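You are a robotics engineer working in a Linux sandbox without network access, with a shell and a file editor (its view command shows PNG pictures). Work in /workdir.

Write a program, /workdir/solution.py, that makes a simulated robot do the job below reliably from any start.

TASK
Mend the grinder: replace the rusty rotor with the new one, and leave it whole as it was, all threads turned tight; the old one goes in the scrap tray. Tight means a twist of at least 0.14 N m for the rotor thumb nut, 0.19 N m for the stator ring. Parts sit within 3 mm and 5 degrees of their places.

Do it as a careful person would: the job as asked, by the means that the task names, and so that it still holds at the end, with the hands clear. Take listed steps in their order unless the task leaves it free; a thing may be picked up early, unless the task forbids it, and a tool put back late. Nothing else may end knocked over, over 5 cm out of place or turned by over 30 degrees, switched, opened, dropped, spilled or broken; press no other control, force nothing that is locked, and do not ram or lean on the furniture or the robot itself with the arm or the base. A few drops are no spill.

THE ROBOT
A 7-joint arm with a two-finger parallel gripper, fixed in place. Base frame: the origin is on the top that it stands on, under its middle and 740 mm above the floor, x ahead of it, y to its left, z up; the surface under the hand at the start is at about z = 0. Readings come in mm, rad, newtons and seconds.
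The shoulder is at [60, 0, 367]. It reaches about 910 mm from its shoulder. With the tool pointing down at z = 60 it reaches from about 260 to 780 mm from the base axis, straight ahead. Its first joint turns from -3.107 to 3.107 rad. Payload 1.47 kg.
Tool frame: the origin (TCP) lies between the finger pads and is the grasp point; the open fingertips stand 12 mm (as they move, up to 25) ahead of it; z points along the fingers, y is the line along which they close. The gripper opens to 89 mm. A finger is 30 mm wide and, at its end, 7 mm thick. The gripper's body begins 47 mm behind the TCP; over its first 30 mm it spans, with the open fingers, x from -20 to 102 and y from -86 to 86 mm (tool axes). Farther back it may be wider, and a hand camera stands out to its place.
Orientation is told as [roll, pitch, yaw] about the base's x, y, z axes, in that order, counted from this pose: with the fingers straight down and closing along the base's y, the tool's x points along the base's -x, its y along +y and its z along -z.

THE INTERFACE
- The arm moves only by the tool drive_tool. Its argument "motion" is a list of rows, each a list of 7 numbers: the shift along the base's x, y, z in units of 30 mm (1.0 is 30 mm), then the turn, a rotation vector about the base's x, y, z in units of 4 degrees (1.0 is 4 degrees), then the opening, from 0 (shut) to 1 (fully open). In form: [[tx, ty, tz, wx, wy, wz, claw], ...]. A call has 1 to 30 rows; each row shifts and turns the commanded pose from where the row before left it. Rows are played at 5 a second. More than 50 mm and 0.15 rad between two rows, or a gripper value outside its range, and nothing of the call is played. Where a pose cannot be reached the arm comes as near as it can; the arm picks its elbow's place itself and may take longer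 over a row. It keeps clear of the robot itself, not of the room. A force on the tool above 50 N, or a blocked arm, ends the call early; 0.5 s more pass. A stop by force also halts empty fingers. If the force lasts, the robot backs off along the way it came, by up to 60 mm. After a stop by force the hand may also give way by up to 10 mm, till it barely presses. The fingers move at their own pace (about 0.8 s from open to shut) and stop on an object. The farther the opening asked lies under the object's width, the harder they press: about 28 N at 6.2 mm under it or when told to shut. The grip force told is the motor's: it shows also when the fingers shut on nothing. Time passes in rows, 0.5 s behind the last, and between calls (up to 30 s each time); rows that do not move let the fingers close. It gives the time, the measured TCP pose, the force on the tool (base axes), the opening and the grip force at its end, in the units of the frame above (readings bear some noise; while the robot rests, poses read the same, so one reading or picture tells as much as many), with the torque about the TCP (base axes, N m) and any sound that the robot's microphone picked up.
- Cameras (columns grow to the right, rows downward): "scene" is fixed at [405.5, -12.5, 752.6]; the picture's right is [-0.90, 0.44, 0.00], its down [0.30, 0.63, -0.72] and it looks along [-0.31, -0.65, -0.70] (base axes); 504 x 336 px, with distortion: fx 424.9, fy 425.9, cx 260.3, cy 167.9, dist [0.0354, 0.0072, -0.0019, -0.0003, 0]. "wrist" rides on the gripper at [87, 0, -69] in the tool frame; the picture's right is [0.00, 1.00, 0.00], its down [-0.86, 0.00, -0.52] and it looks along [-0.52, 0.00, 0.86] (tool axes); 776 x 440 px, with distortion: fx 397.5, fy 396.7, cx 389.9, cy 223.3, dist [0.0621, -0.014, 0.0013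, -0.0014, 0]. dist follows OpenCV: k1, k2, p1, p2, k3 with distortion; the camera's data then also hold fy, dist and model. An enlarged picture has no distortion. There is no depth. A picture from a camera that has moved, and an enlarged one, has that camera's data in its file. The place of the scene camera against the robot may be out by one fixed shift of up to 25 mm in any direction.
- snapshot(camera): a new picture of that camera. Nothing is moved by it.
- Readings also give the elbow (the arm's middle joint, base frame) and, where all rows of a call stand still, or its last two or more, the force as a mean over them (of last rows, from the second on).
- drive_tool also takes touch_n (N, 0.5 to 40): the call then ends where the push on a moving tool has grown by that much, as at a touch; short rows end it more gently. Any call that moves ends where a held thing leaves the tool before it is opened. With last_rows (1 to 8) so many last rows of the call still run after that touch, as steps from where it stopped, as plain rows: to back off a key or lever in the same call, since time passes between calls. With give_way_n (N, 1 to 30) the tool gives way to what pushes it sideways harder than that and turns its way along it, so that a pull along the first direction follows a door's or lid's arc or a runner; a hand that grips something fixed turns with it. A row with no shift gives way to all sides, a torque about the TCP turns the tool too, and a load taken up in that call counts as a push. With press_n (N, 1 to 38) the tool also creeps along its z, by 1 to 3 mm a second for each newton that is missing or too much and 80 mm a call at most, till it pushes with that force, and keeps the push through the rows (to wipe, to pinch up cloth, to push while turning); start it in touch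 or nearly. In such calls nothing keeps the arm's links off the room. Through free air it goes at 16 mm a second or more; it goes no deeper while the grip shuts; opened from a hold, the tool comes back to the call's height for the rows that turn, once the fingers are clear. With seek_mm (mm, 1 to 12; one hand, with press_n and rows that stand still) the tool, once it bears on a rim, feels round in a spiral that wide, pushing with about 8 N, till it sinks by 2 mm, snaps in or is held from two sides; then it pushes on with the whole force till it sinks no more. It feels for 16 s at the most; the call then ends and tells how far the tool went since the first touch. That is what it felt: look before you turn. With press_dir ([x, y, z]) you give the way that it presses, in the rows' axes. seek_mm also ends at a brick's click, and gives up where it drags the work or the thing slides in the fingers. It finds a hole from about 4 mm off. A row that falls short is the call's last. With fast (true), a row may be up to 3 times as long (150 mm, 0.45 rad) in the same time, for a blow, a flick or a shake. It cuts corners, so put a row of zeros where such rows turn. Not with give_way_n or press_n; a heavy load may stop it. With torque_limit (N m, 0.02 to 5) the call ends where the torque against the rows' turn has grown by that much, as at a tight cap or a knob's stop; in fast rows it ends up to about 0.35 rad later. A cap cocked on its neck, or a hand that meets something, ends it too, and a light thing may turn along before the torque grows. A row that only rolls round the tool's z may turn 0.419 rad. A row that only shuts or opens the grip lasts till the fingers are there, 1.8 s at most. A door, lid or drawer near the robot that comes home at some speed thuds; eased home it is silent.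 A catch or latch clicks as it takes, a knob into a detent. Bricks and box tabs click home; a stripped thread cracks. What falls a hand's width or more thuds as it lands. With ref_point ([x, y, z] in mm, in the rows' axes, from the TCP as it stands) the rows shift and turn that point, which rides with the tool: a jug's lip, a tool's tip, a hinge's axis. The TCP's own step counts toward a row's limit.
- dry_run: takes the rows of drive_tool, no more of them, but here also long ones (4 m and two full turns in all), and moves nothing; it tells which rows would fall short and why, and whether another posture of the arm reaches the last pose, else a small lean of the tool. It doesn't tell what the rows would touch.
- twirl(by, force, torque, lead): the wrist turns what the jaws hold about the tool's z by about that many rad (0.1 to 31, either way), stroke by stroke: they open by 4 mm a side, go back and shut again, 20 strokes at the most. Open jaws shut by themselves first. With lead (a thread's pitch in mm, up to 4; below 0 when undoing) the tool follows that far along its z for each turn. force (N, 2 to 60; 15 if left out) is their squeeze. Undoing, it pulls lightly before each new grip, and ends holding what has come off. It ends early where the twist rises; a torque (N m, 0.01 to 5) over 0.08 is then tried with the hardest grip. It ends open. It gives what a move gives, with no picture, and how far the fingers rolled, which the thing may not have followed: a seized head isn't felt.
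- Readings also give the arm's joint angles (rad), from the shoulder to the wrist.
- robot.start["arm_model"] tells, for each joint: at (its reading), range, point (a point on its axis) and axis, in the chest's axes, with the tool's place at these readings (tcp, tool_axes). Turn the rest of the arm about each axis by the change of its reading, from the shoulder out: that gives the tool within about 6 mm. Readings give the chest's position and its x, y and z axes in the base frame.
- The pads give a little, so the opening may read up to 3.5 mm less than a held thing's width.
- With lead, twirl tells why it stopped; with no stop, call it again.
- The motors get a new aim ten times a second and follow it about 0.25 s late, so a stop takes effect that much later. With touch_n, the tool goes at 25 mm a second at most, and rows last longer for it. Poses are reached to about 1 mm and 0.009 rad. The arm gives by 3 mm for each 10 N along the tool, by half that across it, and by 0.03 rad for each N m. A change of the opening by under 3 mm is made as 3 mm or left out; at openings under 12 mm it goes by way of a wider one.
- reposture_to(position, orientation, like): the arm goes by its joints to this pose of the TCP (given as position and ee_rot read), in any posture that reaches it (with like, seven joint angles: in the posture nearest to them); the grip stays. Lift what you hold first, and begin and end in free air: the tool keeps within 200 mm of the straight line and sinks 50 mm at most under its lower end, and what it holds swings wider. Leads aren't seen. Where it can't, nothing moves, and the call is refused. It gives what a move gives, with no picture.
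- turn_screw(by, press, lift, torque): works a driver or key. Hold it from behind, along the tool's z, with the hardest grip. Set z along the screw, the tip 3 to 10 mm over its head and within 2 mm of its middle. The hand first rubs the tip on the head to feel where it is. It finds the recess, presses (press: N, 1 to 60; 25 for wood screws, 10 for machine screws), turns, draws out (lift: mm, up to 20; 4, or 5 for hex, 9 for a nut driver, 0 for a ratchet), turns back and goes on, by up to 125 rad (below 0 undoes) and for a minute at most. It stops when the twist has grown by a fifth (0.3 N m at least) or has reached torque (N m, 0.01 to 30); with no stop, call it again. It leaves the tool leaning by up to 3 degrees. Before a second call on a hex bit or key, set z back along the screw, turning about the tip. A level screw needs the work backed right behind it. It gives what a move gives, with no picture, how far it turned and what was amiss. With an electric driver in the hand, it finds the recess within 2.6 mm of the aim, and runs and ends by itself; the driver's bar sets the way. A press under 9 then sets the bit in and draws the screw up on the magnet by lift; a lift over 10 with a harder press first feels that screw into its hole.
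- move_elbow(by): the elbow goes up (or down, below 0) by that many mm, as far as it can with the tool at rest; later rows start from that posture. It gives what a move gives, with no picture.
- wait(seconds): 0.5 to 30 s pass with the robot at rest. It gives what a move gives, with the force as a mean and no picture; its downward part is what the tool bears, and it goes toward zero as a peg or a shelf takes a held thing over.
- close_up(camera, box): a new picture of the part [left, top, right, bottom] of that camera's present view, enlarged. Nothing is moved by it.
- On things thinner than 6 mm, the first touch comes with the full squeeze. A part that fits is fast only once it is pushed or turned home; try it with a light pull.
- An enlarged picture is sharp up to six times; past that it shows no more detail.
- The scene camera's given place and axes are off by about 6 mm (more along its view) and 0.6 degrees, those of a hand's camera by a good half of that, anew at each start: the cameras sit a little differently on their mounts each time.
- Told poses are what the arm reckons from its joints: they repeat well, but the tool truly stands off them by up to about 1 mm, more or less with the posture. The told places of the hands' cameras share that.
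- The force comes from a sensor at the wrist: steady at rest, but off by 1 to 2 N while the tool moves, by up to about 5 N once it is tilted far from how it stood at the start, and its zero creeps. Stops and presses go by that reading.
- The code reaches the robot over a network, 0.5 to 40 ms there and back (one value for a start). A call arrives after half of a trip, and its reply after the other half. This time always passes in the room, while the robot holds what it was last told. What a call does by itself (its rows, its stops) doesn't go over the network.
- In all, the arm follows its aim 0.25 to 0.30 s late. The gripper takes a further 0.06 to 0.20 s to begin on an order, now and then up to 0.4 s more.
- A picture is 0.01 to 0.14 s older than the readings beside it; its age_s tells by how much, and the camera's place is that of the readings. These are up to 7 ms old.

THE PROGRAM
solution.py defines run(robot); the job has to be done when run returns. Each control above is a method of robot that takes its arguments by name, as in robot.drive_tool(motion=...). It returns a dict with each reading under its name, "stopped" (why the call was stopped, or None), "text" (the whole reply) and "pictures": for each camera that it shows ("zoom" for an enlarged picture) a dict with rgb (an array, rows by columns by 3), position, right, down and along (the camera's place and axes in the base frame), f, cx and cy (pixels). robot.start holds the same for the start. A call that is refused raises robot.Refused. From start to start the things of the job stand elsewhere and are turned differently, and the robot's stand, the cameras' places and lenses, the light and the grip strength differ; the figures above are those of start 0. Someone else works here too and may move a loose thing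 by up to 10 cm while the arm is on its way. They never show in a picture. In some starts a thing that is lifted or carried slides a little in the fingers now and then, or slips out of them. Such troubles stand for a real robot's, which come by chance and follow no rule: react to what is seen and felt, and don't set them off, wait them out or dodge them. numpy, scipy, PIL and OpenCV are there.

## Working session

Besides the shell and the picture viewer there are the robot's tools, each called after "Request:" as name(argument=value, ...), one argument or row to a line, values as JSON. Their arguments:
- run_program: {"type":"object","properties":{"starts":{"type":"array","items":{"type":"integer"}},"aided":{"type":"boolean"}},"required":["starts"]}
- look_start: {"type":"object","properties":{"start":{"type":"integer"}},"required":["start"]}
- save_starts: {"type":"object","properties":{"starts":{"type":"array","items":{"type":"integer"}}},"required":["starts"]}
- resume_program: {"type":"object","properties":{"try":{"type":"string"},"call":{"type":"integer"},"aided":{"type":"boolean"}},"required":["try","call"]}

Start 0 reads:
t: 0.0
position: [-209.2, -450.9, 364.4]
ee_rot: [0.0, 0.002, 0.0]
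force: [0.0, 0.0, 0.0]
ft_torque: [0.0, 0.0, 0.0]
grip_width: 88.8
grip_force: 0.2
joint angles: [-2.068, 0.164, -0.044, 1.733, 0.007, 1.244, 1.028]
elbow: [9.8, -86.9, 646.7]
chest position: [-0.0, -0.0, 366.9]
chest axes: [[1.0, 0.0004, 0.0], [-0.0004, 1.0, 0.0], [0.0, 0.0, 1.0]]
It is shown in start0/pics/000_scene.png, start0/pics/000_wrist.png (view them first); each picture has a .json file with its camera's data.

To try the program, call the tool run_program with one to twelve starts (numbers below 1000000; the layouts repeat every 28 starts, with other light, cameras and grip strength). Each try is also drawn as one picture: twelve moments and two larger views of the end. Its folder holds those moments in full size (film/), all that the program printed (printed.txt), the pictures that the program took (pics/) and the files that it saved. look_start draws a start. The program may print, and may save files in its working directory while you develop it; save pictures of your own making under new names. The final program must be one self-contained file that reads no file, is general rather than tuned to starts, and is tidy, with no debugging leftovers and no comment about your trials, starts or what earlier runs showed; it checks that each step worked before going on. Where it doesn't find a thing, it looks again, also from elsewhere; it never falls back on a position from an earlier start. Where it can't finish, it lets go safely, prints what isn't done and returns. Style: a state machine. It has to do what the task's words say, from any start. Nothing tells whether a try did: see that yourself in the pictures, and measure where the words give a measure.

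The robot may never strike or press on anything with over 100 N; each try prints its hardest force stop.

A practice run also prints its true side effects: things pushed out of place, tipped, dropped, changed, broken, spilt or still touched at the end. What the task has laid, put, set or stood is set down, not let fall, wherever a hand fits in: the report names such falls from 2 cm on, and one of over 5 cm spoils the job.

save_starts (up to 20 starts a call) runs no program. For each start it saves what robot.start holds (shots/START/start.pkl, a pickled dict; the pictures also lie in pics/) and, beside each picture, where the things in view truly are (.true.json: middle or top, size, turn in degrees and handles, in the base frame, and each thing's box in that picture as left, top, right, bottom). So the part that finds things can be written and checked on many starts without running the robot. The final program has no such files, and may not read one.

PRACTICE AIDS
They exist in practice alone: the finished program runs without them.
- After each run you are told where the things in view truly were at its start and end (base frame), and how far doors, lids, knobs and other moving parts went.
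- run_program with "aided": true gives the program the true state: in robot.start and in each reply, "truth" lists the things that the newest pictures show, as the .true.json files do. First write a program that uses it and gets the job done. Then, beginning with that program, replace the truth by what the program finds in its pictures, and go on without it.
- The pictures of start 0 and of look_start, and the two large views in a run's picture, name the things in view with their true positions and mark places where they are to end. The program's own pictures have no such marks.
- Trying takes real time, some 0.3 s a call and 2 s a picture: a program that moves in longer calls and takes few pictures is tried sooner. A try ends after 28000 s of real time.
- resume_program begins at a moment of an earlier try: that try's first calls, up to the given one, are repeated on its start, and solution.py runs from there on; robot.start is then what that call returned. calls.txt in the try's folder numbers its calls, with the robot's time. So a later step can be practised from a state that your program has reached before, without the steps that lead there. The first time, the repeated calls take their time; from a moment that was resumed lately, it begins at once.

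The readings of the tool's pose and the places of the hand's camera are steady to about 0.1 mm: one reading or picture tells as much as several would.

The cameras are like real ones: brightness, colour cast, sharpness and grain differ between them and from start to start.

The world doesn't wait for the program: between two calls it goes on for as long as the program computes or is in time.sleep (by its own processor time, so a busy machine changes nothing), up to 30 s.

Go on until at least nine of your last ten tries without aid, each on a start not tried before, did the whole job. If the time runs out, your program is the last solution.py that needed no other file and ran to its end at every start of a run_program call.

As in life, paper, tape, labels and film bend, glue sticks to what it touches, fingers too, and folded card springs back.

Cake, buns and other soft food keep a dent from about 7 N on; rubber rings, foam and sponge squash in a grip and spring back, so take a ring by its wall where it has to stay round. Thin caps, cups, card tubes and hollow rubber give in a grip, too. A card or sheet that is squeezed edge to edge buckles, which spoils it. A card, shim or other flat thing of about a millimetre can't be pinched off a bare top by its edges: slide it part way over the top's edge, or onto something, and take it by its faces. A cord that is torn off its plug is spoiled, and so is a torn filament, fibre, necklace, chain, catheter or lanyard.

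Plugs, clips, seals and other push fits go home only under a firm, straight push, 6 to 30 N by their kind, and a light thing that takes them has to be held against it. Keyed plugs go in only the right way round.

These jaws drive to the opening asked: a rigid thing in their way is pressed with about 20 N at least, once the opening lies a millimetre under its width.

```bash
cd /workdir; ls -laR . | head -50; cat start0/pics/*.json; nproc; free -g; python3 -c "import cv2, numpy, scipy; print(cv2.__version__, numpy.__version__, scipy.__version__)"
```

```text
.:
total 16
drwxr-xr-x  4 agent agent 4096 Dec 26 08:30 .
drwxr-xr-x 22 root  root  4096 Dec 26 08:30 ..
drwxr-xr-x  2 agent agent 4096 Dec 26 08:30 pics
drwxr-xr-x  3 agent agent 4096 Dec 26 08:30 start0

./pics:
total 8
drwxr-xr-x 2 agent agent 4096 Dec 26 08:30 .
drwxr-xr-x 4 agent agent 4096 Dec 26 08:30 ..

./start0:
total 12
drwxr-xr-x 3 agent agent 4096 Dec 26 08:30 .
drwxr-xr-x 4 agent agent 4096 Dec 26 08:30 ..
drwxr-xr-x 2 agent agent 4096 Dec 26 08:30 pics

./start0/pics:
total 604
drwxr-xr-x 2 agent agent   4096 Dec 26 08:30 .
drwxr-xr-x 3 agent agent   4096 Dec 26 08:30 ..
-rw-r--r-- 1 agent agent    273 Jan  1  1970 000_scene.json
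-rw-r--r-- 1 agent agent 207023 Jan  1  1970 000_scene.png
-rw-r--r-- 1 agent agent    272 Jan  1  1970 000_wrist.json
-rw-r--r-- 1 agent agent 389362 Jan  1  1970 000_wrist.png
{"position": [405.5, -12.5, 752.6], "right": [-0.9002, 0.4354, 0.0], "down": [0.3031, 0.6266, -0.718], "along": [-0.3126, -0.6464, -0.6961], "f": 424.9, "cx": 260.3, "cy": 167.9, "fy": 425.9, "dist": [0.0354, 0.0072, -0.0019, -0.0003, 0], "model": "radial", "age_s": 0.105}{"position": [-297.2, -450.4, 433.2], "right": [-0.0007, 1.0, 0.0005], "down": [0.8561, 0.0003, 0.5167], "along": [0.5167, 0.0008, -0.8561], "f": 397.5, "cx": 389.9, "cy": 223.3, "fy": 396.7, "dist": [0.0621, -0.014, 0.0013, -0.0014, 0], "model": "radial", "age_s": 0.083}2
               total        used        free      shared  buff/cache   available
Mem:               3           0           3           0           0           3
Swap:              0           0           0
4.12.0 2.3.5 1.16.1
```

View /workdir/start0/pics/000_scene.png

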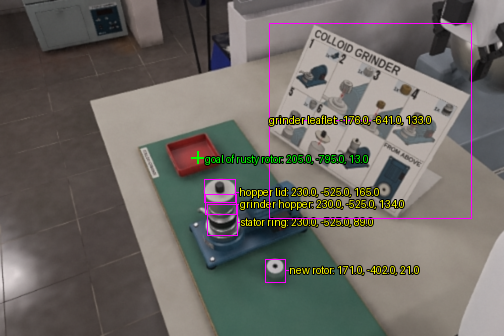

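View /workdir/start0/pics/000_wrist.png

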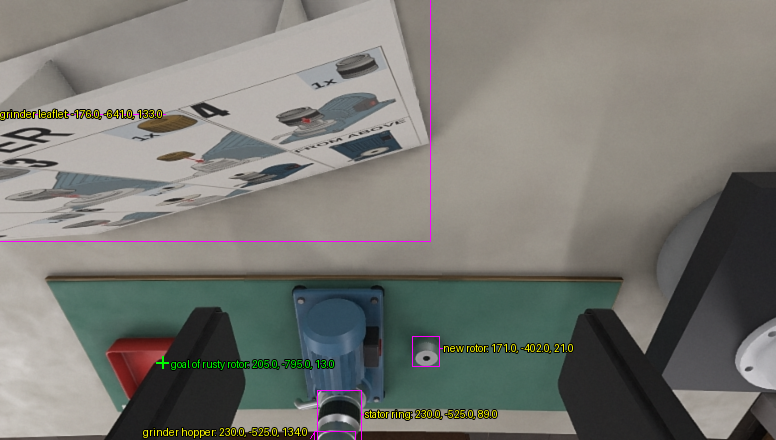

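Request:
save_starts(
  starts=[0,1,2,3,4,5,6,7,8,9,10,11,12,13,14,15,16,17,18,19],
)

```text
shots/0: start.pkl, pics/000_scene.true.json, pics/000_wrist.true.json
shots/1: start.pkl, pics/000_scene.true.json, pics/000_wrist.true.json
shots/2: start.pkl, pics/000_scene.true.json, pics/000_wrist.true.json
shots/3: start.pkl, pics/000_scene.true.json, pics/000_wrist.true.json
shots/4: start.pkl, pics/000_scene.true.json, pics/000_wrist.true.json
shots/5: start.pkl, pics/000_scene.true.json, pics/000_wrist.true.json
shots/6: start.pkl, pics/000_scene.true.json, pics/000_wrist.true.json
shots/7: start.pkl, pics/000_scene.true.json, pics/000_wrist.true.json
shots/8: start.pkl, pics/000_scene.true.json, pics/000_wrist.true.json
shots/9: start.pkl, pics/000_scene.true.json, pics/000_wrist.true.json
shots/10: start.pkl, pics/000_scene.true.json, pics/000_wrist.true.json
shots/11: start.pkl, pics/000_scene.true.json, pics/000_wrist.true.json
shots/12: start.pkl, pics/000_scene.true.json, pics/000_wrist.true.json
shots/13: start.pkl, pics/000_scene.true.json, pics/000_wrist.true.json
shots/14: start.pkl, pics/000_scene.true.json, pics/000_wrist.true.json
shots/15: start.pkl, pics/000_scene.true.json, pics/000_wrist.true.json
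shots/16: start.pkl, pics/000_scene.true.json, pics/000_wrist.true.json
shots/17: start.pkl, pics/000_scene.true.json, pics/000_wrist.true.json
shots/18: start.pkl, pics/000_scene.true.json, pics/000_wrist.true.json
shots/19: start.pkl, pics/000_scene.true.json, pics/000_wrist.true.json
```

Request:
save_starts(
  starts=[20,21,22,23,24,25,26,27],
)

```text
shots/20: start.pkl, pics/000_scene.true.json, pics/000_wrist.true.json
shots/21: start.pkl, pics/000_scene.true.json, pics/000_wrist.true.json
shots/22: start.pkl, pics/000_scene.true.json, pics/000_wrist.true.json
shots/23: start.pkl, pics/000_scene.true.json, pics/000_wrist.true.json
shots/24: start.pkl, pics/000_scene.true.json, pics/000_wrist.true.json
shots/25: start.pkl, pics/000_scene.true.json, pics/000_wrist.true.json
shots/26: start.pkl, pics/000_scene.true.json, pics/000_wrist.true.json
shots/27: start.pkl, pics/000_scene.true.json, pics/000_wrist.true.json
```

```bash
cd /workdir; ls shots/0/pics; cat shots/0/pics/*.true.json; echo; python3 -c "
import pickle
d=pickle.load(open('shots/0/start.pkl','rb'))
for k,v in d.items():
    if k=='pictures':
        for c,p in v.items(): print(c,{a:(b if a!='rgb' else b.shape) for a,b in p.items()})
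    else: print(k,v)
"
python3 - <<'E'
import cv2,numpy as np
for cam,sz,n in (('scene',(504,336),4),('wrist',(517,293),4)):
  for part in range(2):
    ims=[]
    for s in range(part*16,min(28,part*16+16)):
        im=cv2.resize(cv2.imread(f'/workdir/shots/{s}/pics/000_{cam}.png'),sz)
        cv2.putText(im,str(s),(5,25),0,0.8,(0,255,255),2); ims.append(im)
    while len(ims)%n: ims.append(np.zeros_like(ims[0]))
    cv2.imwrite(f'/tmp/{cam}{part}.png',np.vstack([np.hstack(ims[i:i+n]) for i in range(0,len(ims),n)]))
E
```

```text
000_scene.json
000_scene.png
000_scene.true.json
000_wrist.json
000_wrist.png
000_wrist.true.json
{"time_s": 0.0, "things": [{"name": "new rotor", "centre": [171.0, -402.0, 21.0], "size": [40.0, 40.0, 24.0], "yaw": -9.0, "tilt": 0, "foot_top_z": [9.0, 33.0], "box": [265, 259, 285, 282]}, {"name": "grinder hopper", "centre": [230.0, -525.0, 134.0], "size": [58.0, 58.0, 50.0], "yaw": 90.0, "tilt": 0, "foot_top_z": [109.0, 159.0], "box": [205, 194, 236, 214]}, {"name": "hopper lid", "centre": [230.0, -525.0, 165.0], "size": [59.0, 59.0, 26.0], "yaw": 90.0, "tilt": 0, "foot_top_z": [152.0, 178.0], "box": [204, 179, 235, 202]}, {"name": "stator ring", "centre": [230.0, -525.0, 89.0], "size": [58.0, 58.0, 60.0], "yaw": 90.0, "tilt": 0, "foot_top_z": [59.0, 119.0], "box": [207, 204, 237, 235]}, {"name": "scrap", "top": [205.0, -795.0, 13.0], "size": [104.0, 104.0], "yaw": 90.0}, {"name": "grinder leaflet", "centre": [-176.0, -641.0, 133.0], "size": [420.0, 193.0, 265.0], "yaw": 107.0, "tilt": 0, "foot_top_z": [0.0, 265.0], "box": [269, 23, 471, 218]}]}{"time_s": 0.0, "things": [{"name": "new rotor", "centre": [171.0, -402.0, 21.0], "size": [40.0, 40.0, 24.0], "yaw": -9.0, "tilt": 0, "foot_top_z": [9.0, 33.0], "box": [412, 336, 439, 366]}, {"name": "grinder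 hopper", "centre": [230.0, -525.0, 134.0], "size": [58.0, 58.0, 50.0], "yaw": 90.0, "tilt": 0, "foot_top_z": [109.0, 159.0], "box": [314, 431, 355, 449]}, {"name": "hopper lid", "centre": [230.0, -525.0, 165.0], "size": [59.0, 59.0, 26.0], "yaw": 90.0, "tilt": 0, "foot_top_z": [152.0, 178.0]}, {"name": "stator ring", "centre": [230.0, -525.0, 89.0], "size": [58.0, 58.0, 60.0], "yaw": 90.0, "tilt": 0, "foot_top_z": [59.0, 119.0], "box": [317, 390, 361, 444]}, {"name": "scrap", "top": [205.0, -795.0, 13.0], "size": [104.0, 104.0], "yaw": 90.0}, {"name": "grinder leaflet", "centre": [-176.0, -641.0, 133.0], "size": [420.0, 193.0, 265.0], "yaw": 107.0, "tilt": 0, "foot_top_z": [0.0, 265.0], "box": [-22, -10, 430, 241]}]}
stopped None
text t: 0.0
position: [-209.2, -450.9, 364.4]
ee_rot: [0.0, 0.002, 0.0]
force: [0.0, 0.0, 0.0]
ft_torque: [0.0, 0.0, 0.0]
grip_width: 88.8
grip_force: 0.2
joint angles: [-2.068, 0.164, -0.044, 1.733, 0.007, 1.244, 1.028]
elbow: [9.8, -86.9, 646.7]
chest position: [-0.0, -0.0, 366.9]
chest axes: [[1.0, 0.0004, 0.0], [-0.0004, 1.0, 0.0], [0.0, 0.0, 1.0]]
t 0.0
position [-209.2, -450.9, 364.4]
ee_rot [0.0, 0.002, 0.0]
force [0.0, 0.0, 0.0]
ft_torque [0.0, 0.0, 0.0]
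grip_width 88.8
grip_force 0.2
joint angles [-2.068, 0.164, -0.044, 1.733, 0.007, 1.244, 1.028]
elbow [9.8, -86.9, 646.7]
chest position [-0.0, -0.0, 366.9]
chest axes [[1.0, 0.0004, 0.0], [-0.0004, 1.0, 0.0], [0.0, 0.0, 1.0]]
scene {'position': array([405.5, -12.5, 752.6]), 'right': array([-0.9002,  0.4354,  0.    ]), 'down': array([ 0.3031,  0.6266, -0.718 ]), 'along': array([-0.3126, -0.6464, -0.6961]), 'f': 424.9, 'cx': 260.3, 'cy': 167.9, 'fy': 425.9, 'dist': array([ 0.0354,  0.0072, -0.0019, -0.0003,  0.    ]), 'model': 'radial', 'age_s': 0.105, 'rgb': (336, 504, 3)}
wrist {'position': array([-297.2, -450.4,  433.2]), 'right': array([-7.e-04,  1.e+00,  5.e-04]), 'down': array([8.561e-01, 3.000e-04, 5.167e-01]), 'along': array([ 5.167e-01,  8.000e-04, -8.561e-01]), 'f': 397.5, 'cx': 389.9, 'cy': 223.3, 'fy': 396.7, 'dist': array([ 0.0621, -0.014 ,  0.0013, -0.0014,  0.    ]), 'model': 'radial', 'age_s': 0.083, 'rgb': (440, 776, 3)}
arm_model {'at': [-2.06909, 0.16476, -0.04363, 1.73224, 0.00628, 1.24459, 1.02782], 'range': [[-3.05433, 3.05433], [-2.02458, 2.05949], [-3.05433, 3.05433], [-0.05236, 3.15905], [-3.05433, 3.05433], [-1.65806, 3.10669], [-3.05433, 3.05433]], 'point': [[60.0, 0.0, 0.0], [60.0, 0.0, 0.0], [37.0, -42.2, 289.1], [10.3, -86.6, 280.5], [-169.9, -385.8, 244.2], [-169.9, -385.8, 244.2], [-209.3, -450.8, 147.2]], 'axis': [[0.0, 0.0, 1.0], [0.8784, -0.4779, 0.0], [-0.0783, -0.144, 0.9865], [0.8571, -0.5152, -0.0071], [-0.49, -0.8107, -0.3203], [0.856, -0.5169, -0.0012], [-0.0012, 0.0005, -1.0]], 'slides': [False, False, False, False, False, False, False], 'tcp': [-209.4, -450.7, -2.6], 'tool_axes': [[-1.0, 0.0002, 0.0012], [0.0002, 1.0, 0.0005], [-0.0012, 0.0005, -1.0]]}
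```

View /tmp/scene0.png

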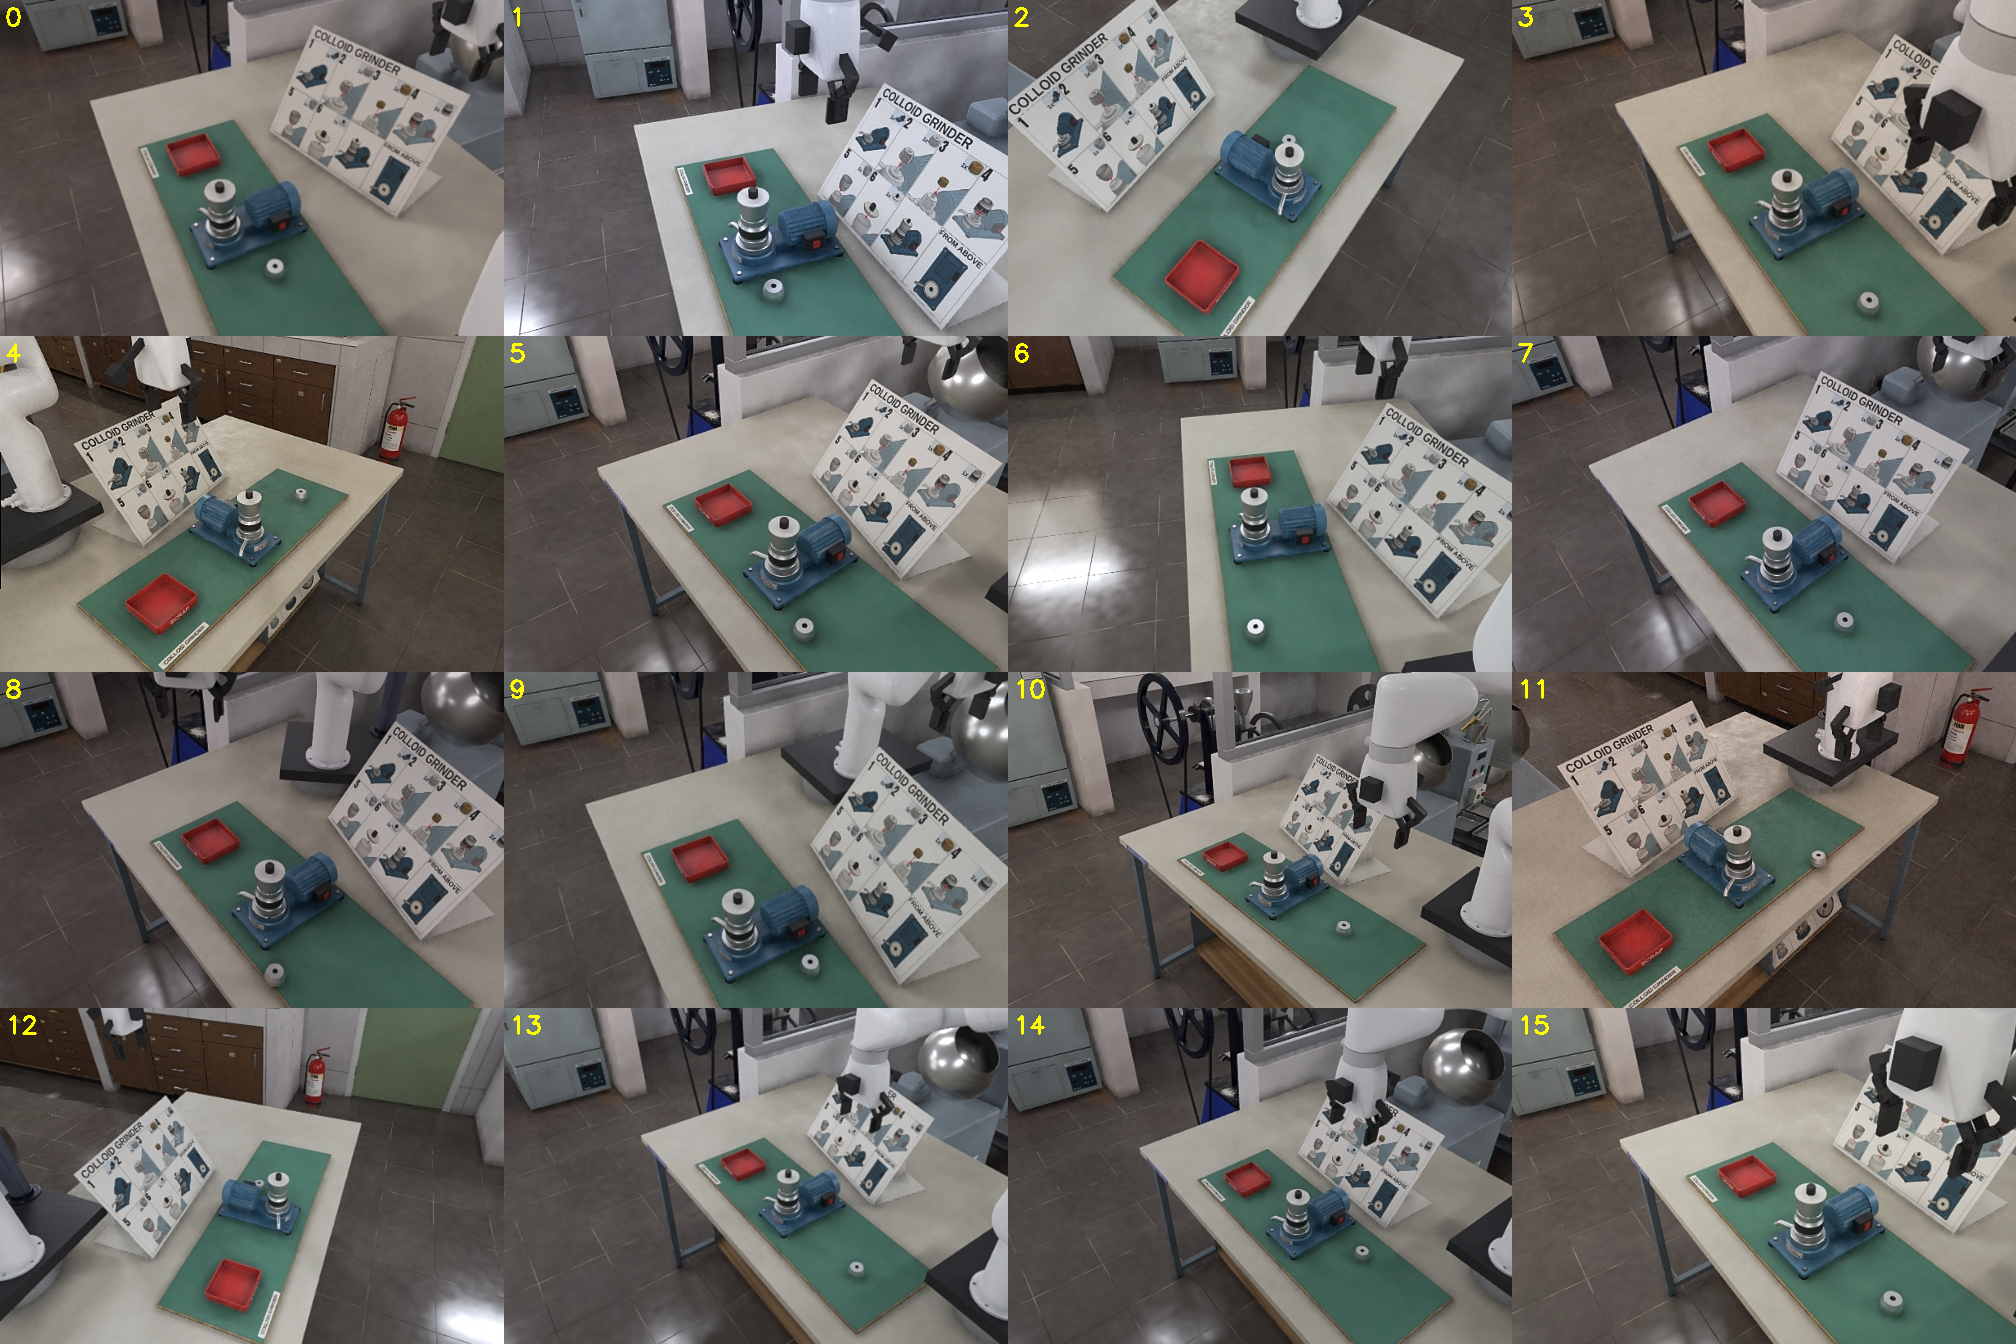

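View /tmp/wrist0.png

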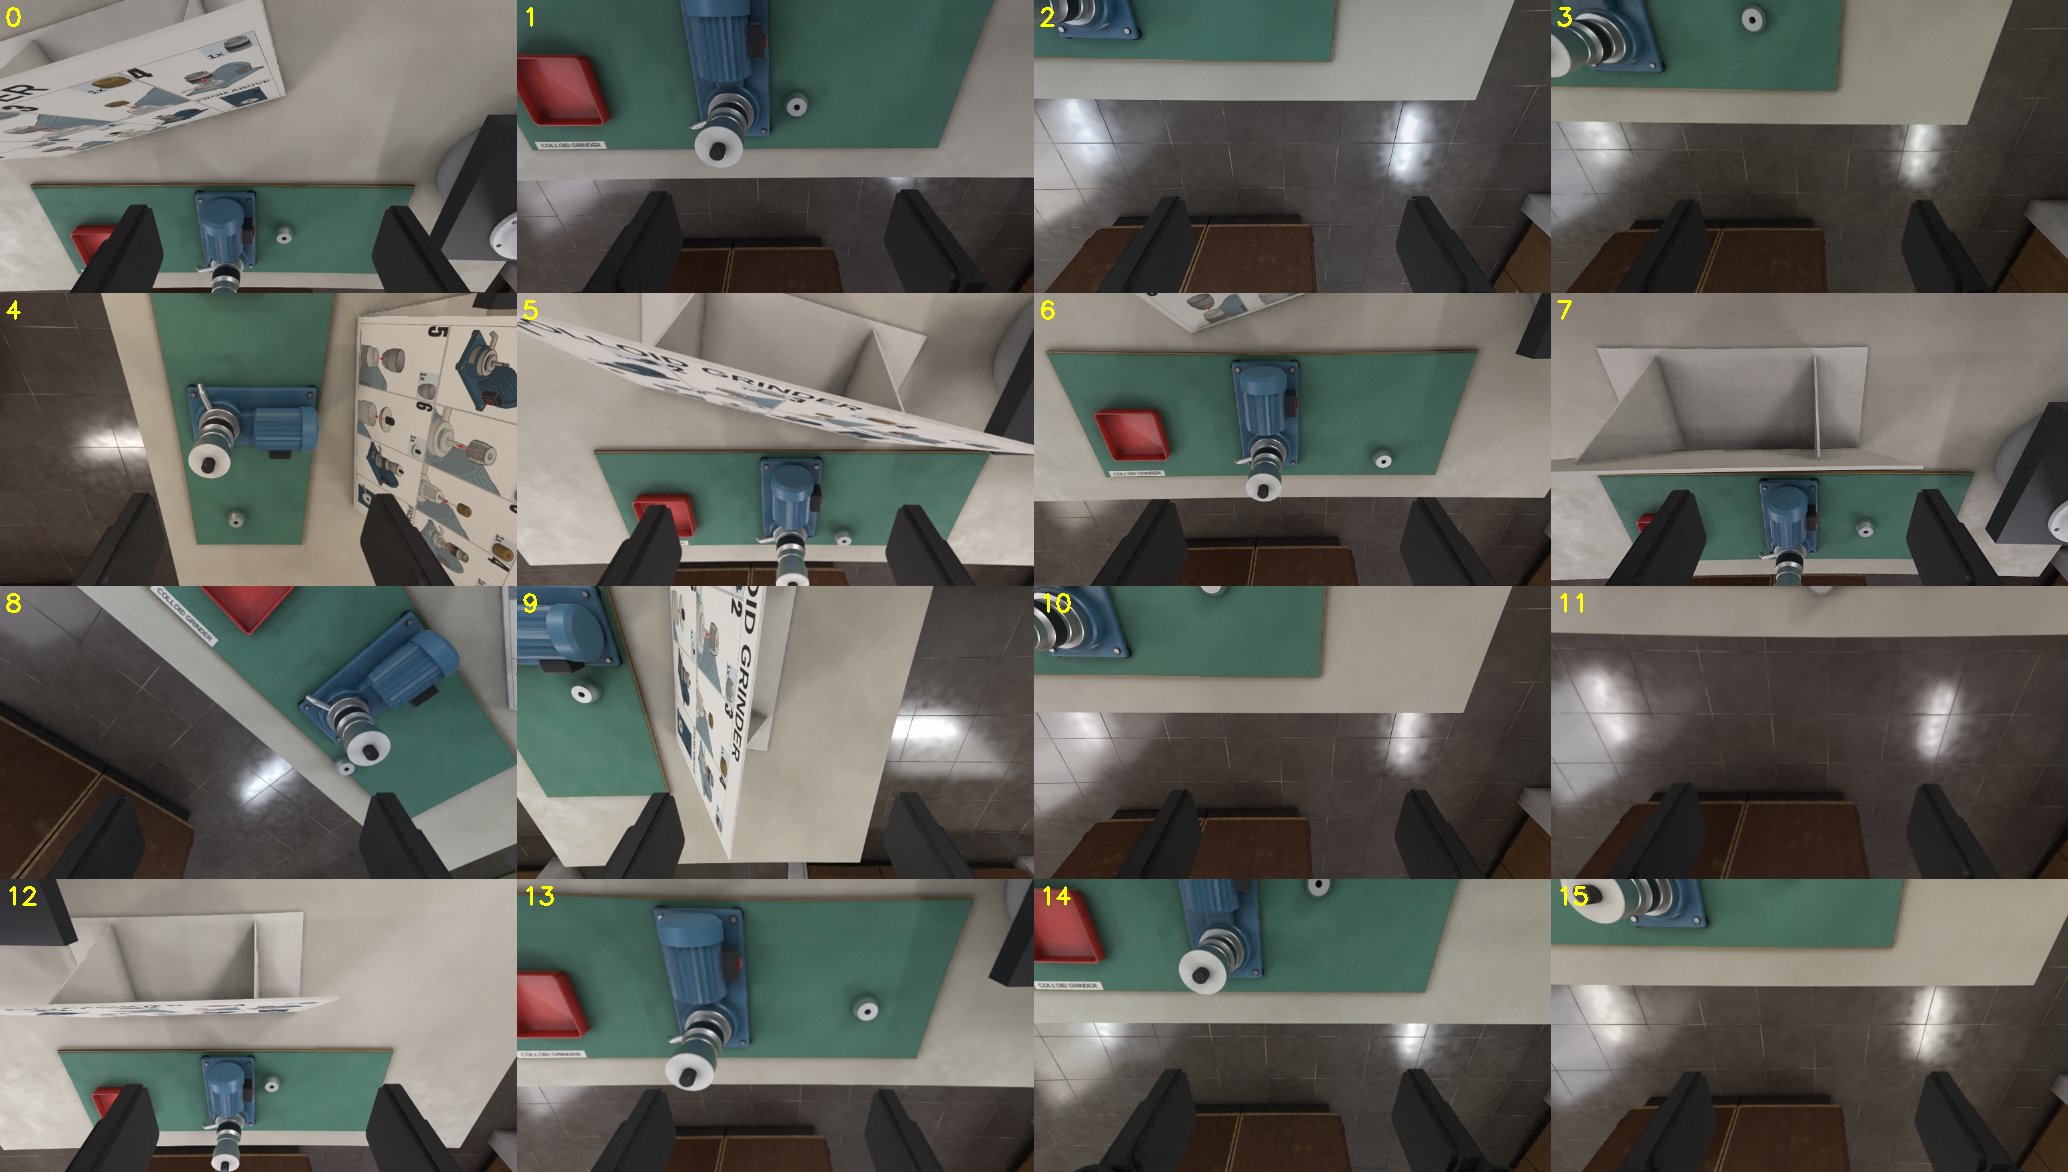

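```bash
cd /workdir; python3 - <<'E'
import json,pickle,numpy as np
for s in range(28):
    d=pickle.load(open(f'shots/{s}/start.pkl','rb'))
    T={}
    for c in ('scene','wrist'):
        for t in json.load(open(f'shots/{s}/pics/000_{c}.true.json'))['things']: T[t['name']]=t
    def f(n):
        t=T.get(n)
        if not t: return None
        return (t.get('centre') or t.get('top')), t['yaw']
    print(s,'tcp',d['position'],d['ee_rot'],'cam',d['pictures']['scene']['position'], d['pictures']['scene']['rgb'].shape,d['pictures']['wrist']['rgb'].shape)
    g=f('stator ring')[0]
    print('   ring',f('stator ring'),'r=%.0f'%np.hypot(*g[:2]),'rotor',f('new rotor'),'scrap',f('scrap'),'leaf',f('grinder leaflet'), [n for n in T if n not in('new rotor','grinder hopper','hopper lid','stator ring','scrap','grinder leaflet')])
    print('   sizes',[T[n]['size'] for n in ('new rotor','grinder hopper','hopper lid','stator ring','scrap') if n in T], d['joint angles'])
E
```

```text
0 tcp [-209.2, -450.9, 364.4] [0.0, 0.002, 0.0] cam [405.5 -12.5 752.6] (336, 504, 3) (440, 776, 3)
   ring ([230.0, -525.0, 89.0], 90.0) r=573 rotor ([171.0, -402.0, 21.0], -9.0) scrap ([205.0, -795.0, 13.0], 90.0) leaf ([-176.0, -641.0, 133.0], 107.0) []
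   sizes [[40.0, 40.0, 24.0], [58.0, 58.0, 50.0], [59.0, 59.0, 26.0], [58.0, 58.0, 60.0], [104.0, 104.0]] [-2.068, 0.164, -0.044, 1.733, 0.007, 1.244, 1.028]
1 tcp [243.2, -450.7, 375.1] [-0.002, 0.0, 0.0] cam [521.6  98.8 666.5] (336, 504, 3) (440, 776, 3)
   ring ([330.0, -525.0, 89.0], 90.0) r=620 rotor ([328.0, -419.0, 21.0], 126.0) scrap ([305.0, -795.0, 13.0], 90.0) leaf ([5.0, -473.0, 133.0], 95.0) ['colloid grinder', 'grinder kit board']
   sizes [[40.0, 40.0, 24.0], [58.0, 58.0, 50.0], [59.0, 59.0, 26.0], [58.0, 58.0, 60.0], [104.0, 104.0]] [-1.161, 0.03, -0.026, 1.868, 0.002, 1.243, 1.957]
2 tcp [350.0, -162.3, 421.6] [0.0, -0.002, 0.0] cam [ 538.2 -895.4  866.8] (336, 504, 3) (440, 776, 3)
   ring ([280.0, -475.0, 89.0], 90.0) r=551 rotor ([210.0, -365.0, 21.0], -55.0) scrap ([255.0, -745.0, 13.0], 90.0) leaf None []
   sizes [[40.0, 40.0, 24.0], [58.0, 58.0, 50.0], [59.0, 59.0, 26.0], [58.0, 58.0, 60.0], [104.0, 104.0]] [-0.651, -0.504, 0.108, 2.241, 0.054, 1.401, 2.576]
3 tcp [343.7, -202.7, 438.6] [0.0, 0.0, 0.0] cam [667.9 -16.  764. ] (336, 504, 3) (440, 776, 3)
   ring ([330.0, -525.0, 89.0], 90.0) r=620 rotor ([299.0, -293.0, 21.0], 146.0) scrap ([305.0, -795.0, 13.0], 90.0) leaf None []
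   sizes [[40.0, 40.0, 24.0], [58.0, 58.0, 50.0], [59.0, 59.0, 26.0], [58.0, 58.0, 60.0], [104.0, 104.0]] [-0.719, -0.442, 0.077, 2.145, 0.033, 1.436, 2.487]
4 tcp [190.6, -407.0, 399.1] [-0.002, 0.0, 0.0] cam [-206.  -949.   637.1] (336, 504, 3) (440, 776, 3)
   ring ([325.0, -480.0, 89.0], 0.0) r=580 rotor ([593.0, -464.0, 21.0], -130.0) scrap ([55.0, -455.0, 13.0], 0.0) leaf ([345.0, -124.0, 133.0], 10.0) ['colloid grinder', 'scrap tray', 'grinder kit board']
   sizes [[40.0, 40.0, 24.0], [58.0, 58.0, 50.0], [59.0, 59.0, 26.0], [58.0, 58.0, 60.0], [104.0, 104.0]] [-1.33, -0.176, 0.065, 2.023, 0.01, 1.293, 1.873]
5 tcp [-1.9, -449.5, 375.0] [0.0, 0.0, 0.002] cam [748.3 -10.4 676.4] (336, 504, 3) (440, 776, 3)
   ring ([380.0, -425.0, 89.0], 90.0) r=570 rotor ([428.0, -298.0, 21.0], -22.0) scrap ([355.0, -695.0, 13.0], 90.0) leaf ([25.0, -451.0, 133.0], 75.0) []
   sizes [[40.0, 40.0, 24.0], [58.0, 58.0, 50.0], [59.0, 59.0, 26.0], [58.0, 58.0, 60.0], [104.0, 104.0]] [-1.735, -0.079, 0.026, 1.991, 0.002, 1.23, 1.431]
6 tcp [120.5, -474.8, 438.8] [-0.002, 0.0, 0.002] cam [415.6 146.6 750.7] (336, 504, 3) (440, 776, 3)
   ring ([330.0, -525.0, 89.0], 90.0) r=620 rotor ([368.0, -281.0, 21.0], 92.0) scrap ([305.0, -795.0, 13.0], 90.0) leaf ([-40.0, -478.0, 133.0], 107.0) ['colloid grinder']
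   sizes [[40.0, 40.0, 24.0], [58.0, 58.0, 50.0], [59.0, 59.0, 26.0], [58.0, 58.0, 60.0], [104.0, 104.0]] [-1.442, -0.002, -0.003, 1.723, 0.0, 1.419, 1.695]
7 tcp [-209.3, -483.7, 371.1] [0.0, 0.0, 0.0] cam [ 555.7 -149.8  770.6] (336, 504, 3) (440, 776, 3)
   ring ([230.0, -525.0, 89.0], 90.0) r=573 rotor ([193.0, -355.0, 21.0], 124.0) scrap ([205.0, -795.0, 13.0], 90.0) leaf ([-104.0, -598.0, 133.0], 91.0) []
   sizes [[40.0, 40.0, 24.0], [58.0, 58.0, 50.0], [59.0, 59.0, 26.0], [58.0, 58.0, 60.0], [104.0, 104.0]] [-2.025, 0.264, -0.065, 1.581, 0.017, 1.297, 1.052]
8 tcp [437.4, -269.5, 415.9] [0.0, 0.0, 0.0] cam [1120.5  -66.5  766.1] (336, 504, 3) (440, 776, 3)
   ring ([569.0, -110.0, 89.0], 45.0) r=580 rotor ([707.0, -82.0, 21.0], 113.0) scrap ([361.0, -283.0, 13.0], 45.0) leaf None ['scrap tray', 'colloid grinder']
   sizes [[40.0, 40.0, 24.0], [58.0, 58.0, 50.0], [59.0, 59.0, 26.0], [58.0, 58.0, 60.0], [104.0, 104.0]] [-0.627, -0.056, 0.007, 1.848, 0.0, 1.347, 2.522]
9 tcp [382.2, -84.0, 415.7] [0.0, 0.0, -0.002] cam [ 823.8 -748.2  772.7] (336, 504, 3) (440, 776, 3)
   ring ([375.0, -530.0, 89.0], 0.0) r=649 rotor ([483.0, -432.0, 21.0], -15.0) scrap ([105.0, -505.0, 13.0], 0.0) leaf ([405.0, -168.0, 133.0], -10.0) []
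   sizes [[40.0, 40.0, 24.0], [58.0, 58.0, 50.0], [59.0, 59.0, 26.0], [58.0, 58.0, 60.0], [104.0, 104.0]] [-1.491, -0.88, 0.808, 2.21, 0.592, 1.618, 2.272]
10 tcp [356.8, -140.3, 396.1] [0.0, 0.0, 0.0] cam [1025.1  279.4  819.6] (336, 504, 3) (440, 776, 3)
   ring ([330.0, -475.0, 89.0], 90.0) r=578 rotor ([276.0, -260.0, 21.0], -59.0) scrap ([305.0, -745.0, 13.0], 90.0) leaf None []
   sizes [[40.0, 40.0, 24.0], [58.0, 58.0, 50.0], [59.0, 59.0, 26.0], [58.0, 58.0, 60.0], [104.0, 104.0]] [-0.581, -0.518, 0.11, 2.321, 0.056, 1.335, 2.644]
11 tcp [347.5, -357.2, 374.5] [0.002, 0.0, 0.002] cam [ 721.7 -987.9  773.9] (336, 504, 3) (440, 776, 3)
   ring ([180.0, -525.0, 89.0], 90.0) r=555 rotor ([270.0, -344.0, 21.0], -84.0) scrap ([155.0, -795.0, 13.0], 90.0) leaf None ['colloid grinder']
   sizes [[40.0, 40.0, 24.0], [58.0, 58.0, 50.0], [59.0, 59.0, 26.0], [58.0, 58.0, 60.0], [104.0, 104.0]] [-0.902, -0.063, 0.009, 1.972, 0.002, 1.232, 2.246]
12 tcp [118.8, 498.4, 437.5] [0.0, -0.002, 0.004] cam [ 785.1 -265.5  777.6] (336, 504, 3) (440, 776, 3)
   ring ([580.0, 425.0, 89.0], 90.0) r=719 rotor ([484.0, 527.0, 21.0], 109.0) scrap ([555.0, 155.0, 13.0], 90.0) leaf ([205.0, 367.0, 133.0], 92.0) []
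   sizes [[40.0, 40.0, 24.0], [58.0, 58.0, 50.0], [59.0, 59.0, 26.0], [58.0, 58.0, 60.0], [104.0, 104.0]] [1.353, 0.08, 0.108, 1.63, -0.01, 1.433, -1.682]
13 tcp [103.7, -419.7, 346.7] [0.0, 0.0, 0.0] cam [805.3 201.9 911.2] (336, 504, 3) (440, 776, 3)
   ring ([230.0, -525.0, 89.0], 90.0) r=573 rotor ([209.0, -267.0, 21.0], -10.0) scrap ([205.0, -795.0, 13.0], 90.0) leaf ([-146.0, -609.0, 133.0], 78.0) ['colloid grinder', 'grinder kit board']
   sizes [[40.0, 40.0, 24.0], [58.0, 58.0, 50.0], [59.0, 59.0, 26.0], [58.0, 58.0, 60.0], [104.0, 104.0]] [-1.55, -0.171, 0.079, 2.168, 0.014, 1.143, 1.662]
14 tcp [345.6, -307.8, 421.5] [0.0, 0.0, 0.0] cam [926.9 206.  924.3] (336, 504, 3) (440, 776, 3)
   ring ([380.0, -425.0, 89.0], 90.0) r=570 rotor ([284.0, -269.0, 21.0], 65.0) scrap ([355.0, -695.0, 13.0], 90.0) leaf None ['colloid grinder', 'grinder kit board']
   sizes [[40.0, 40.0, 24.0], [58.0, 58.0, 50.0], [59.0, 59.0, 26.0], [58.0, 58.0, 60.0], [104.0, 104.0]] [-0.873, -0.202, 0.044, 1.984, 0.009, 1.36, 2.311]
15 tcp [336.0, -240.3, 417.6] [0.0, 0.0, 0.0] cam [683.8  -6.4 665.1] (336, 504, 3) (440, 776, 3)
   ring ([280.0, -475.0, 89.0], 90.0) r=551 rotor ([245.0, -277.0, 21.0], -130.0) scrap ([255.0, -745.0, 13.0], 90.0) leaf None []
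   sizes [[40.0, 40.0, 24.0], [58.0, 58.0, 50.0], [59.0, 59.0, 26.0], [58.0, 58.0, 60.0], [104.0, 104.0]] [-0.651, -0.386, -0.054, 2.161, -0.021, 1.365, 2.443]
16 tcp [430.2, 84.7, 337.0] [0.0, 0.0, 0.0] cam [-76.1 722.9 646.2] (336, 504, 3) (440, 776, 3)
   ring ([425.0, 330.0, 89.0], 180.0) r=538 rotor ([323.0, 362.0, 21.0], 5.0) scrap ([695.0, 305.0, 13.0], 180.0) leaf ([460.0, -32.0, 133.0], -173.0) ['colloid grinder', 'grinder kit board']
   sizes [[40.0, 40.0, 24.0], [58.0, 58.0, 50.0], [59.0, 59.0, 26.0], [58.0, 58.0, 60.0], [104.0, 104.0]] [1.546, -0.77, -1.058, 2.278, -0.668, 1.361, -2.339]
17 tcp [17.5, -355.5, 356.5] [0.002, 0.0, -0.002] cam [ 787.3 -235.7  798.6] (336, 504, 3) (440, 776, 3)
   ring ([286.0, -534.0, 89.0], 45.0) r=606 rotor ([474.0, -448.0, 21.0], 124.0) scrap ([78.0, -707.0, 13.0], 45.0) leaf ([125.0, -233.0, 133.0], 47.0) ['colloid grinder', 'grinder kit board']
   sizes [[40.0, 40.0, 24.0], [58.0, 58.0, 50.0], [59.0, 59.0, 26.0], [58.0, 58.0, 60.0], [104.0, 104.0]] [-1.799, -0.398, 0.096, 2.344, 0.04, 1.197, 1.417]
18 tcp [169.7, -344.6, 427.6] [0.002, 0.0, 0.0] cam [ 748.9 -125.4  682.5] (336, 504, 3) (440, 776, 3)
   ring ([280.0, -475.0, 89.0], 90.0) r=551 rotor ([238.0, -295.0, 21.0], 71.0) scrap ([255.0, -745.0, 13.0], 90.0) leaf None ['colloid grinder', 'grinder kit board']
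   sizes [[40.0, 40.0, 24.0], [58.0, 58.0, 50.0], [59.0, 59.0, 26.0], [58.0, 58.0, 60.0], [104.0, 104.0]] [-1.379, -0.4, 0.094, 2.142, 0.037, 1.398, 1.843]
19 tcp [390.6, -15.8, 351.6] [-0.005, 0.0, 0.004] cam [1169.8 -269.4  686.8] (336, 504, 3) (440, 776, 3)
   ring ([534.0, -67.0, 89.0], 135.0) r=538 rotor ([366.0, 57.0, 21.0], 152.0) scrap ([707.0, -276.0, 13.0], 135.0) leaf None ['colloid grinder', 'grinder kit board']
   sizes [[40.0, 40.0, 24.0], [58.0, 58.0, 50.0], [59.0, 59.0, 26.0], [58.0, 58.0, 60.0], [104.0, 104.0]] [0.885, -0.709, -0.744, 2.407, -0.476, 1.328, -2.744]
20 tcp [391.3, -18.8, 421.7] [0.0, 0.002, 0.0] cam [367.8 417.3 732.5] (336, 504, 3) (440, 776, 3)
   ring ([640.0, -103.0, 89.0], 135.0) r=648 rotor ([419.0, 25.0, 21.0], 100.0) scrap ([813.0, -311.0, 13.0], 135.0) leaf None ['colloid grinder']
   sizes [[40.0, 40.0, 24.0], [58.0, 58.0, 50.0], [59.0, 59.0, 26.0], [58.0, 58.0, 60.0], [104.0, 104.0]] [0.913, -0.71, -0.682, 2.215, -0.424, 1.52, -2.759]
21 tcp [471.5, 250.8, 409.7] [0.0, 0.0, 0.0] cam [  13.8 1536.2  868.7] (336, 504, 3) (440, 776, 3)
   ring ([180.0, 569.0, 89.0], 135.0) r=597 rotor ([11.0, 596.0, 21.0], 152.0) scrap ([354.0, 361.0, 13.0], 135.0) leaf None ['scrap tray']
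   sizes [[40.0, 40.0, 24.0], [58.0, 58.0, 50.0], [59.0, 59.0, 26.0], [58.0, 58.0, 60.0], [104.0, 104.0]] [0.44, 0.007, 0.106, 1.794, -0.002, 1.339, -2.594]
22 tcp [393.5, 243.9, 417.2] [0.0, 0.0, 0.0] cam [1084.4  125.8  835.6] (336, 504, 3) (440, 776, 3)
   ring ([569.0, 32.0, 89.0], 45.0) r=570 rotor ([745.0, 186.0, 21.0], 106.0) scrap ([361.0, -141.0, 13.0], 45.0) leaf ([333.0, 295.0, 133.0], 52.0) ['colloid grinder']
   sizes [[40.0, 40.0, 24.0], [58.0, 58.0, 50.0], [59.0, 59.0, 26.0], [58.0, 58.0, 60.0], [104.0, 104.0]] [0.778, -0.227, -0.129, 2.019, -0.03, 1.347, -2.485]
23 tcp [379.8, -95.2, 429.9] [0.0, 0.0, 0.0] cam [1163.8   40.2  917.4] (336, 504, 3) (440, 776, 3)
   ring ([640.0, -103.0, 89.0], 135.0) r=648 rotor ([563.0, 103.0, 21.0], 72.0) scrap ([813.0, -311.0, 13.0], 135.0) leaf ([356.0, -373.0, 133.0], 155.0) ['colloid grinder']
   sizes [[40.0, 40.0, 24.0], [58.0, 58.0, 50.0], [59.0, 59.0, 26.0], [58.0, 58.0, 60.0], [104.0, 104.0]] [-1.581, -0.904, 0.808, 2.161, 0.609, 1.679, 2.21]
24 tcp [36.3, -501.0, 338.0] [0.0, 0.0, 0.0] cam [ 330.4 -918.7  968.3] (336, 504, 3) (440, 776, 3)
   ring ([286.0, -534.0, 89.0], 45.0) r=606 rotor ([305.0, -393.0, 21.0], -142.0) scrap ([78.0, -707.0, 13.0], 45.0) leaf ([68.0, -313.0, 133.0], 46.0) ['colloid grinder', 'scrap tray', 'grinder kit board']
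   sizes [[40.0, 40.0, 24.0], [58.0, 58.0, 50.0], [59.0, 59.0, 26.0], [58.0, 58.0, 60.0], [104.0, 104.0]] [-1.571, 0.098, -0.051, 1.892, 0.005, 1.15, 1.518]
25 tcp [432.0, 313.9, 336.7] [0.0, 0.0, 0.0] cam [ 899.  -280.7  621.5] (336, 504, 3) (440, 776, 3)
   ring ([530.0, 375.0, 89.0], 90.0) r=649 rotor ([483.0, 537.0, 21.0], 5.0) scrap ([505.0, 105.0, 13.0], 90.0) leaf ([185.0, 413.0, 133.0], 83.0) ['colloid grinder', 'grinder kit board', 'scrap tray']
   sizes [[40.0, 40.0, 24.0], [58.0, 58.0, 50.0], [59.0, 59.0, 26.0], [58.0, 58.0, 60.0], [104.0, 104.0]] [0.576, 0.052, 0.127, 1.953, -0.007, 1.138, -2.435]
26 tcp [412.3, 197.6, 397.9] [0.0, 0.0, 0.0] cam [1311.   682.5  940.7] (336, 504, 3) (440, 776, 3)
   ring ([425.0, 330.0, 89.0], 180.0) r=538 rotor ([208.0, 386.0, 21.0], -162.0) scrap ([695.0, 305.0, 13.0], 180.0) leaf ([435.0, -74.0, 133.0], 175.0) ['colloid grinder', 'grinder kit board']
   sizes [[40.0, 40.0, 24.0], [58.0, 58.0, 50.0], [59.0, 59.0, 26.0], [58.0, 58.0, 60.0], [104.0, 104.0]] [0.991, -0.281, -0.422, 2.1, -0.119, 1.3, -2.525]
27 tcp [226.2, -392.6, 440.4] [0.0, 0.0, 0.002] cam [968.8 130.1 838.1] (336, 504, 3) (440, 776, 3)
   ring ([330.0, -475.0, 89.0], 90.0) r=578 rotor ([364.0, -327.0, 21.0], 164.0) scrap ([305.0, -745.0, 13.0], 90.0) leaf ([-31.0, -464.0, 133.0], 74.0) ['colloid grinder', 'grinder kit board']
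   sizes [[40.0, 40.0, 24.0], [58.0, 58.0, 50.0], [59.0, 59.0, 26.0], [58.0, 58.0, 60.0], [104.0, 104.0]] [-1.218, -0.178, 0.042, 1.906, 0.007, 1.412, 1.963]
```

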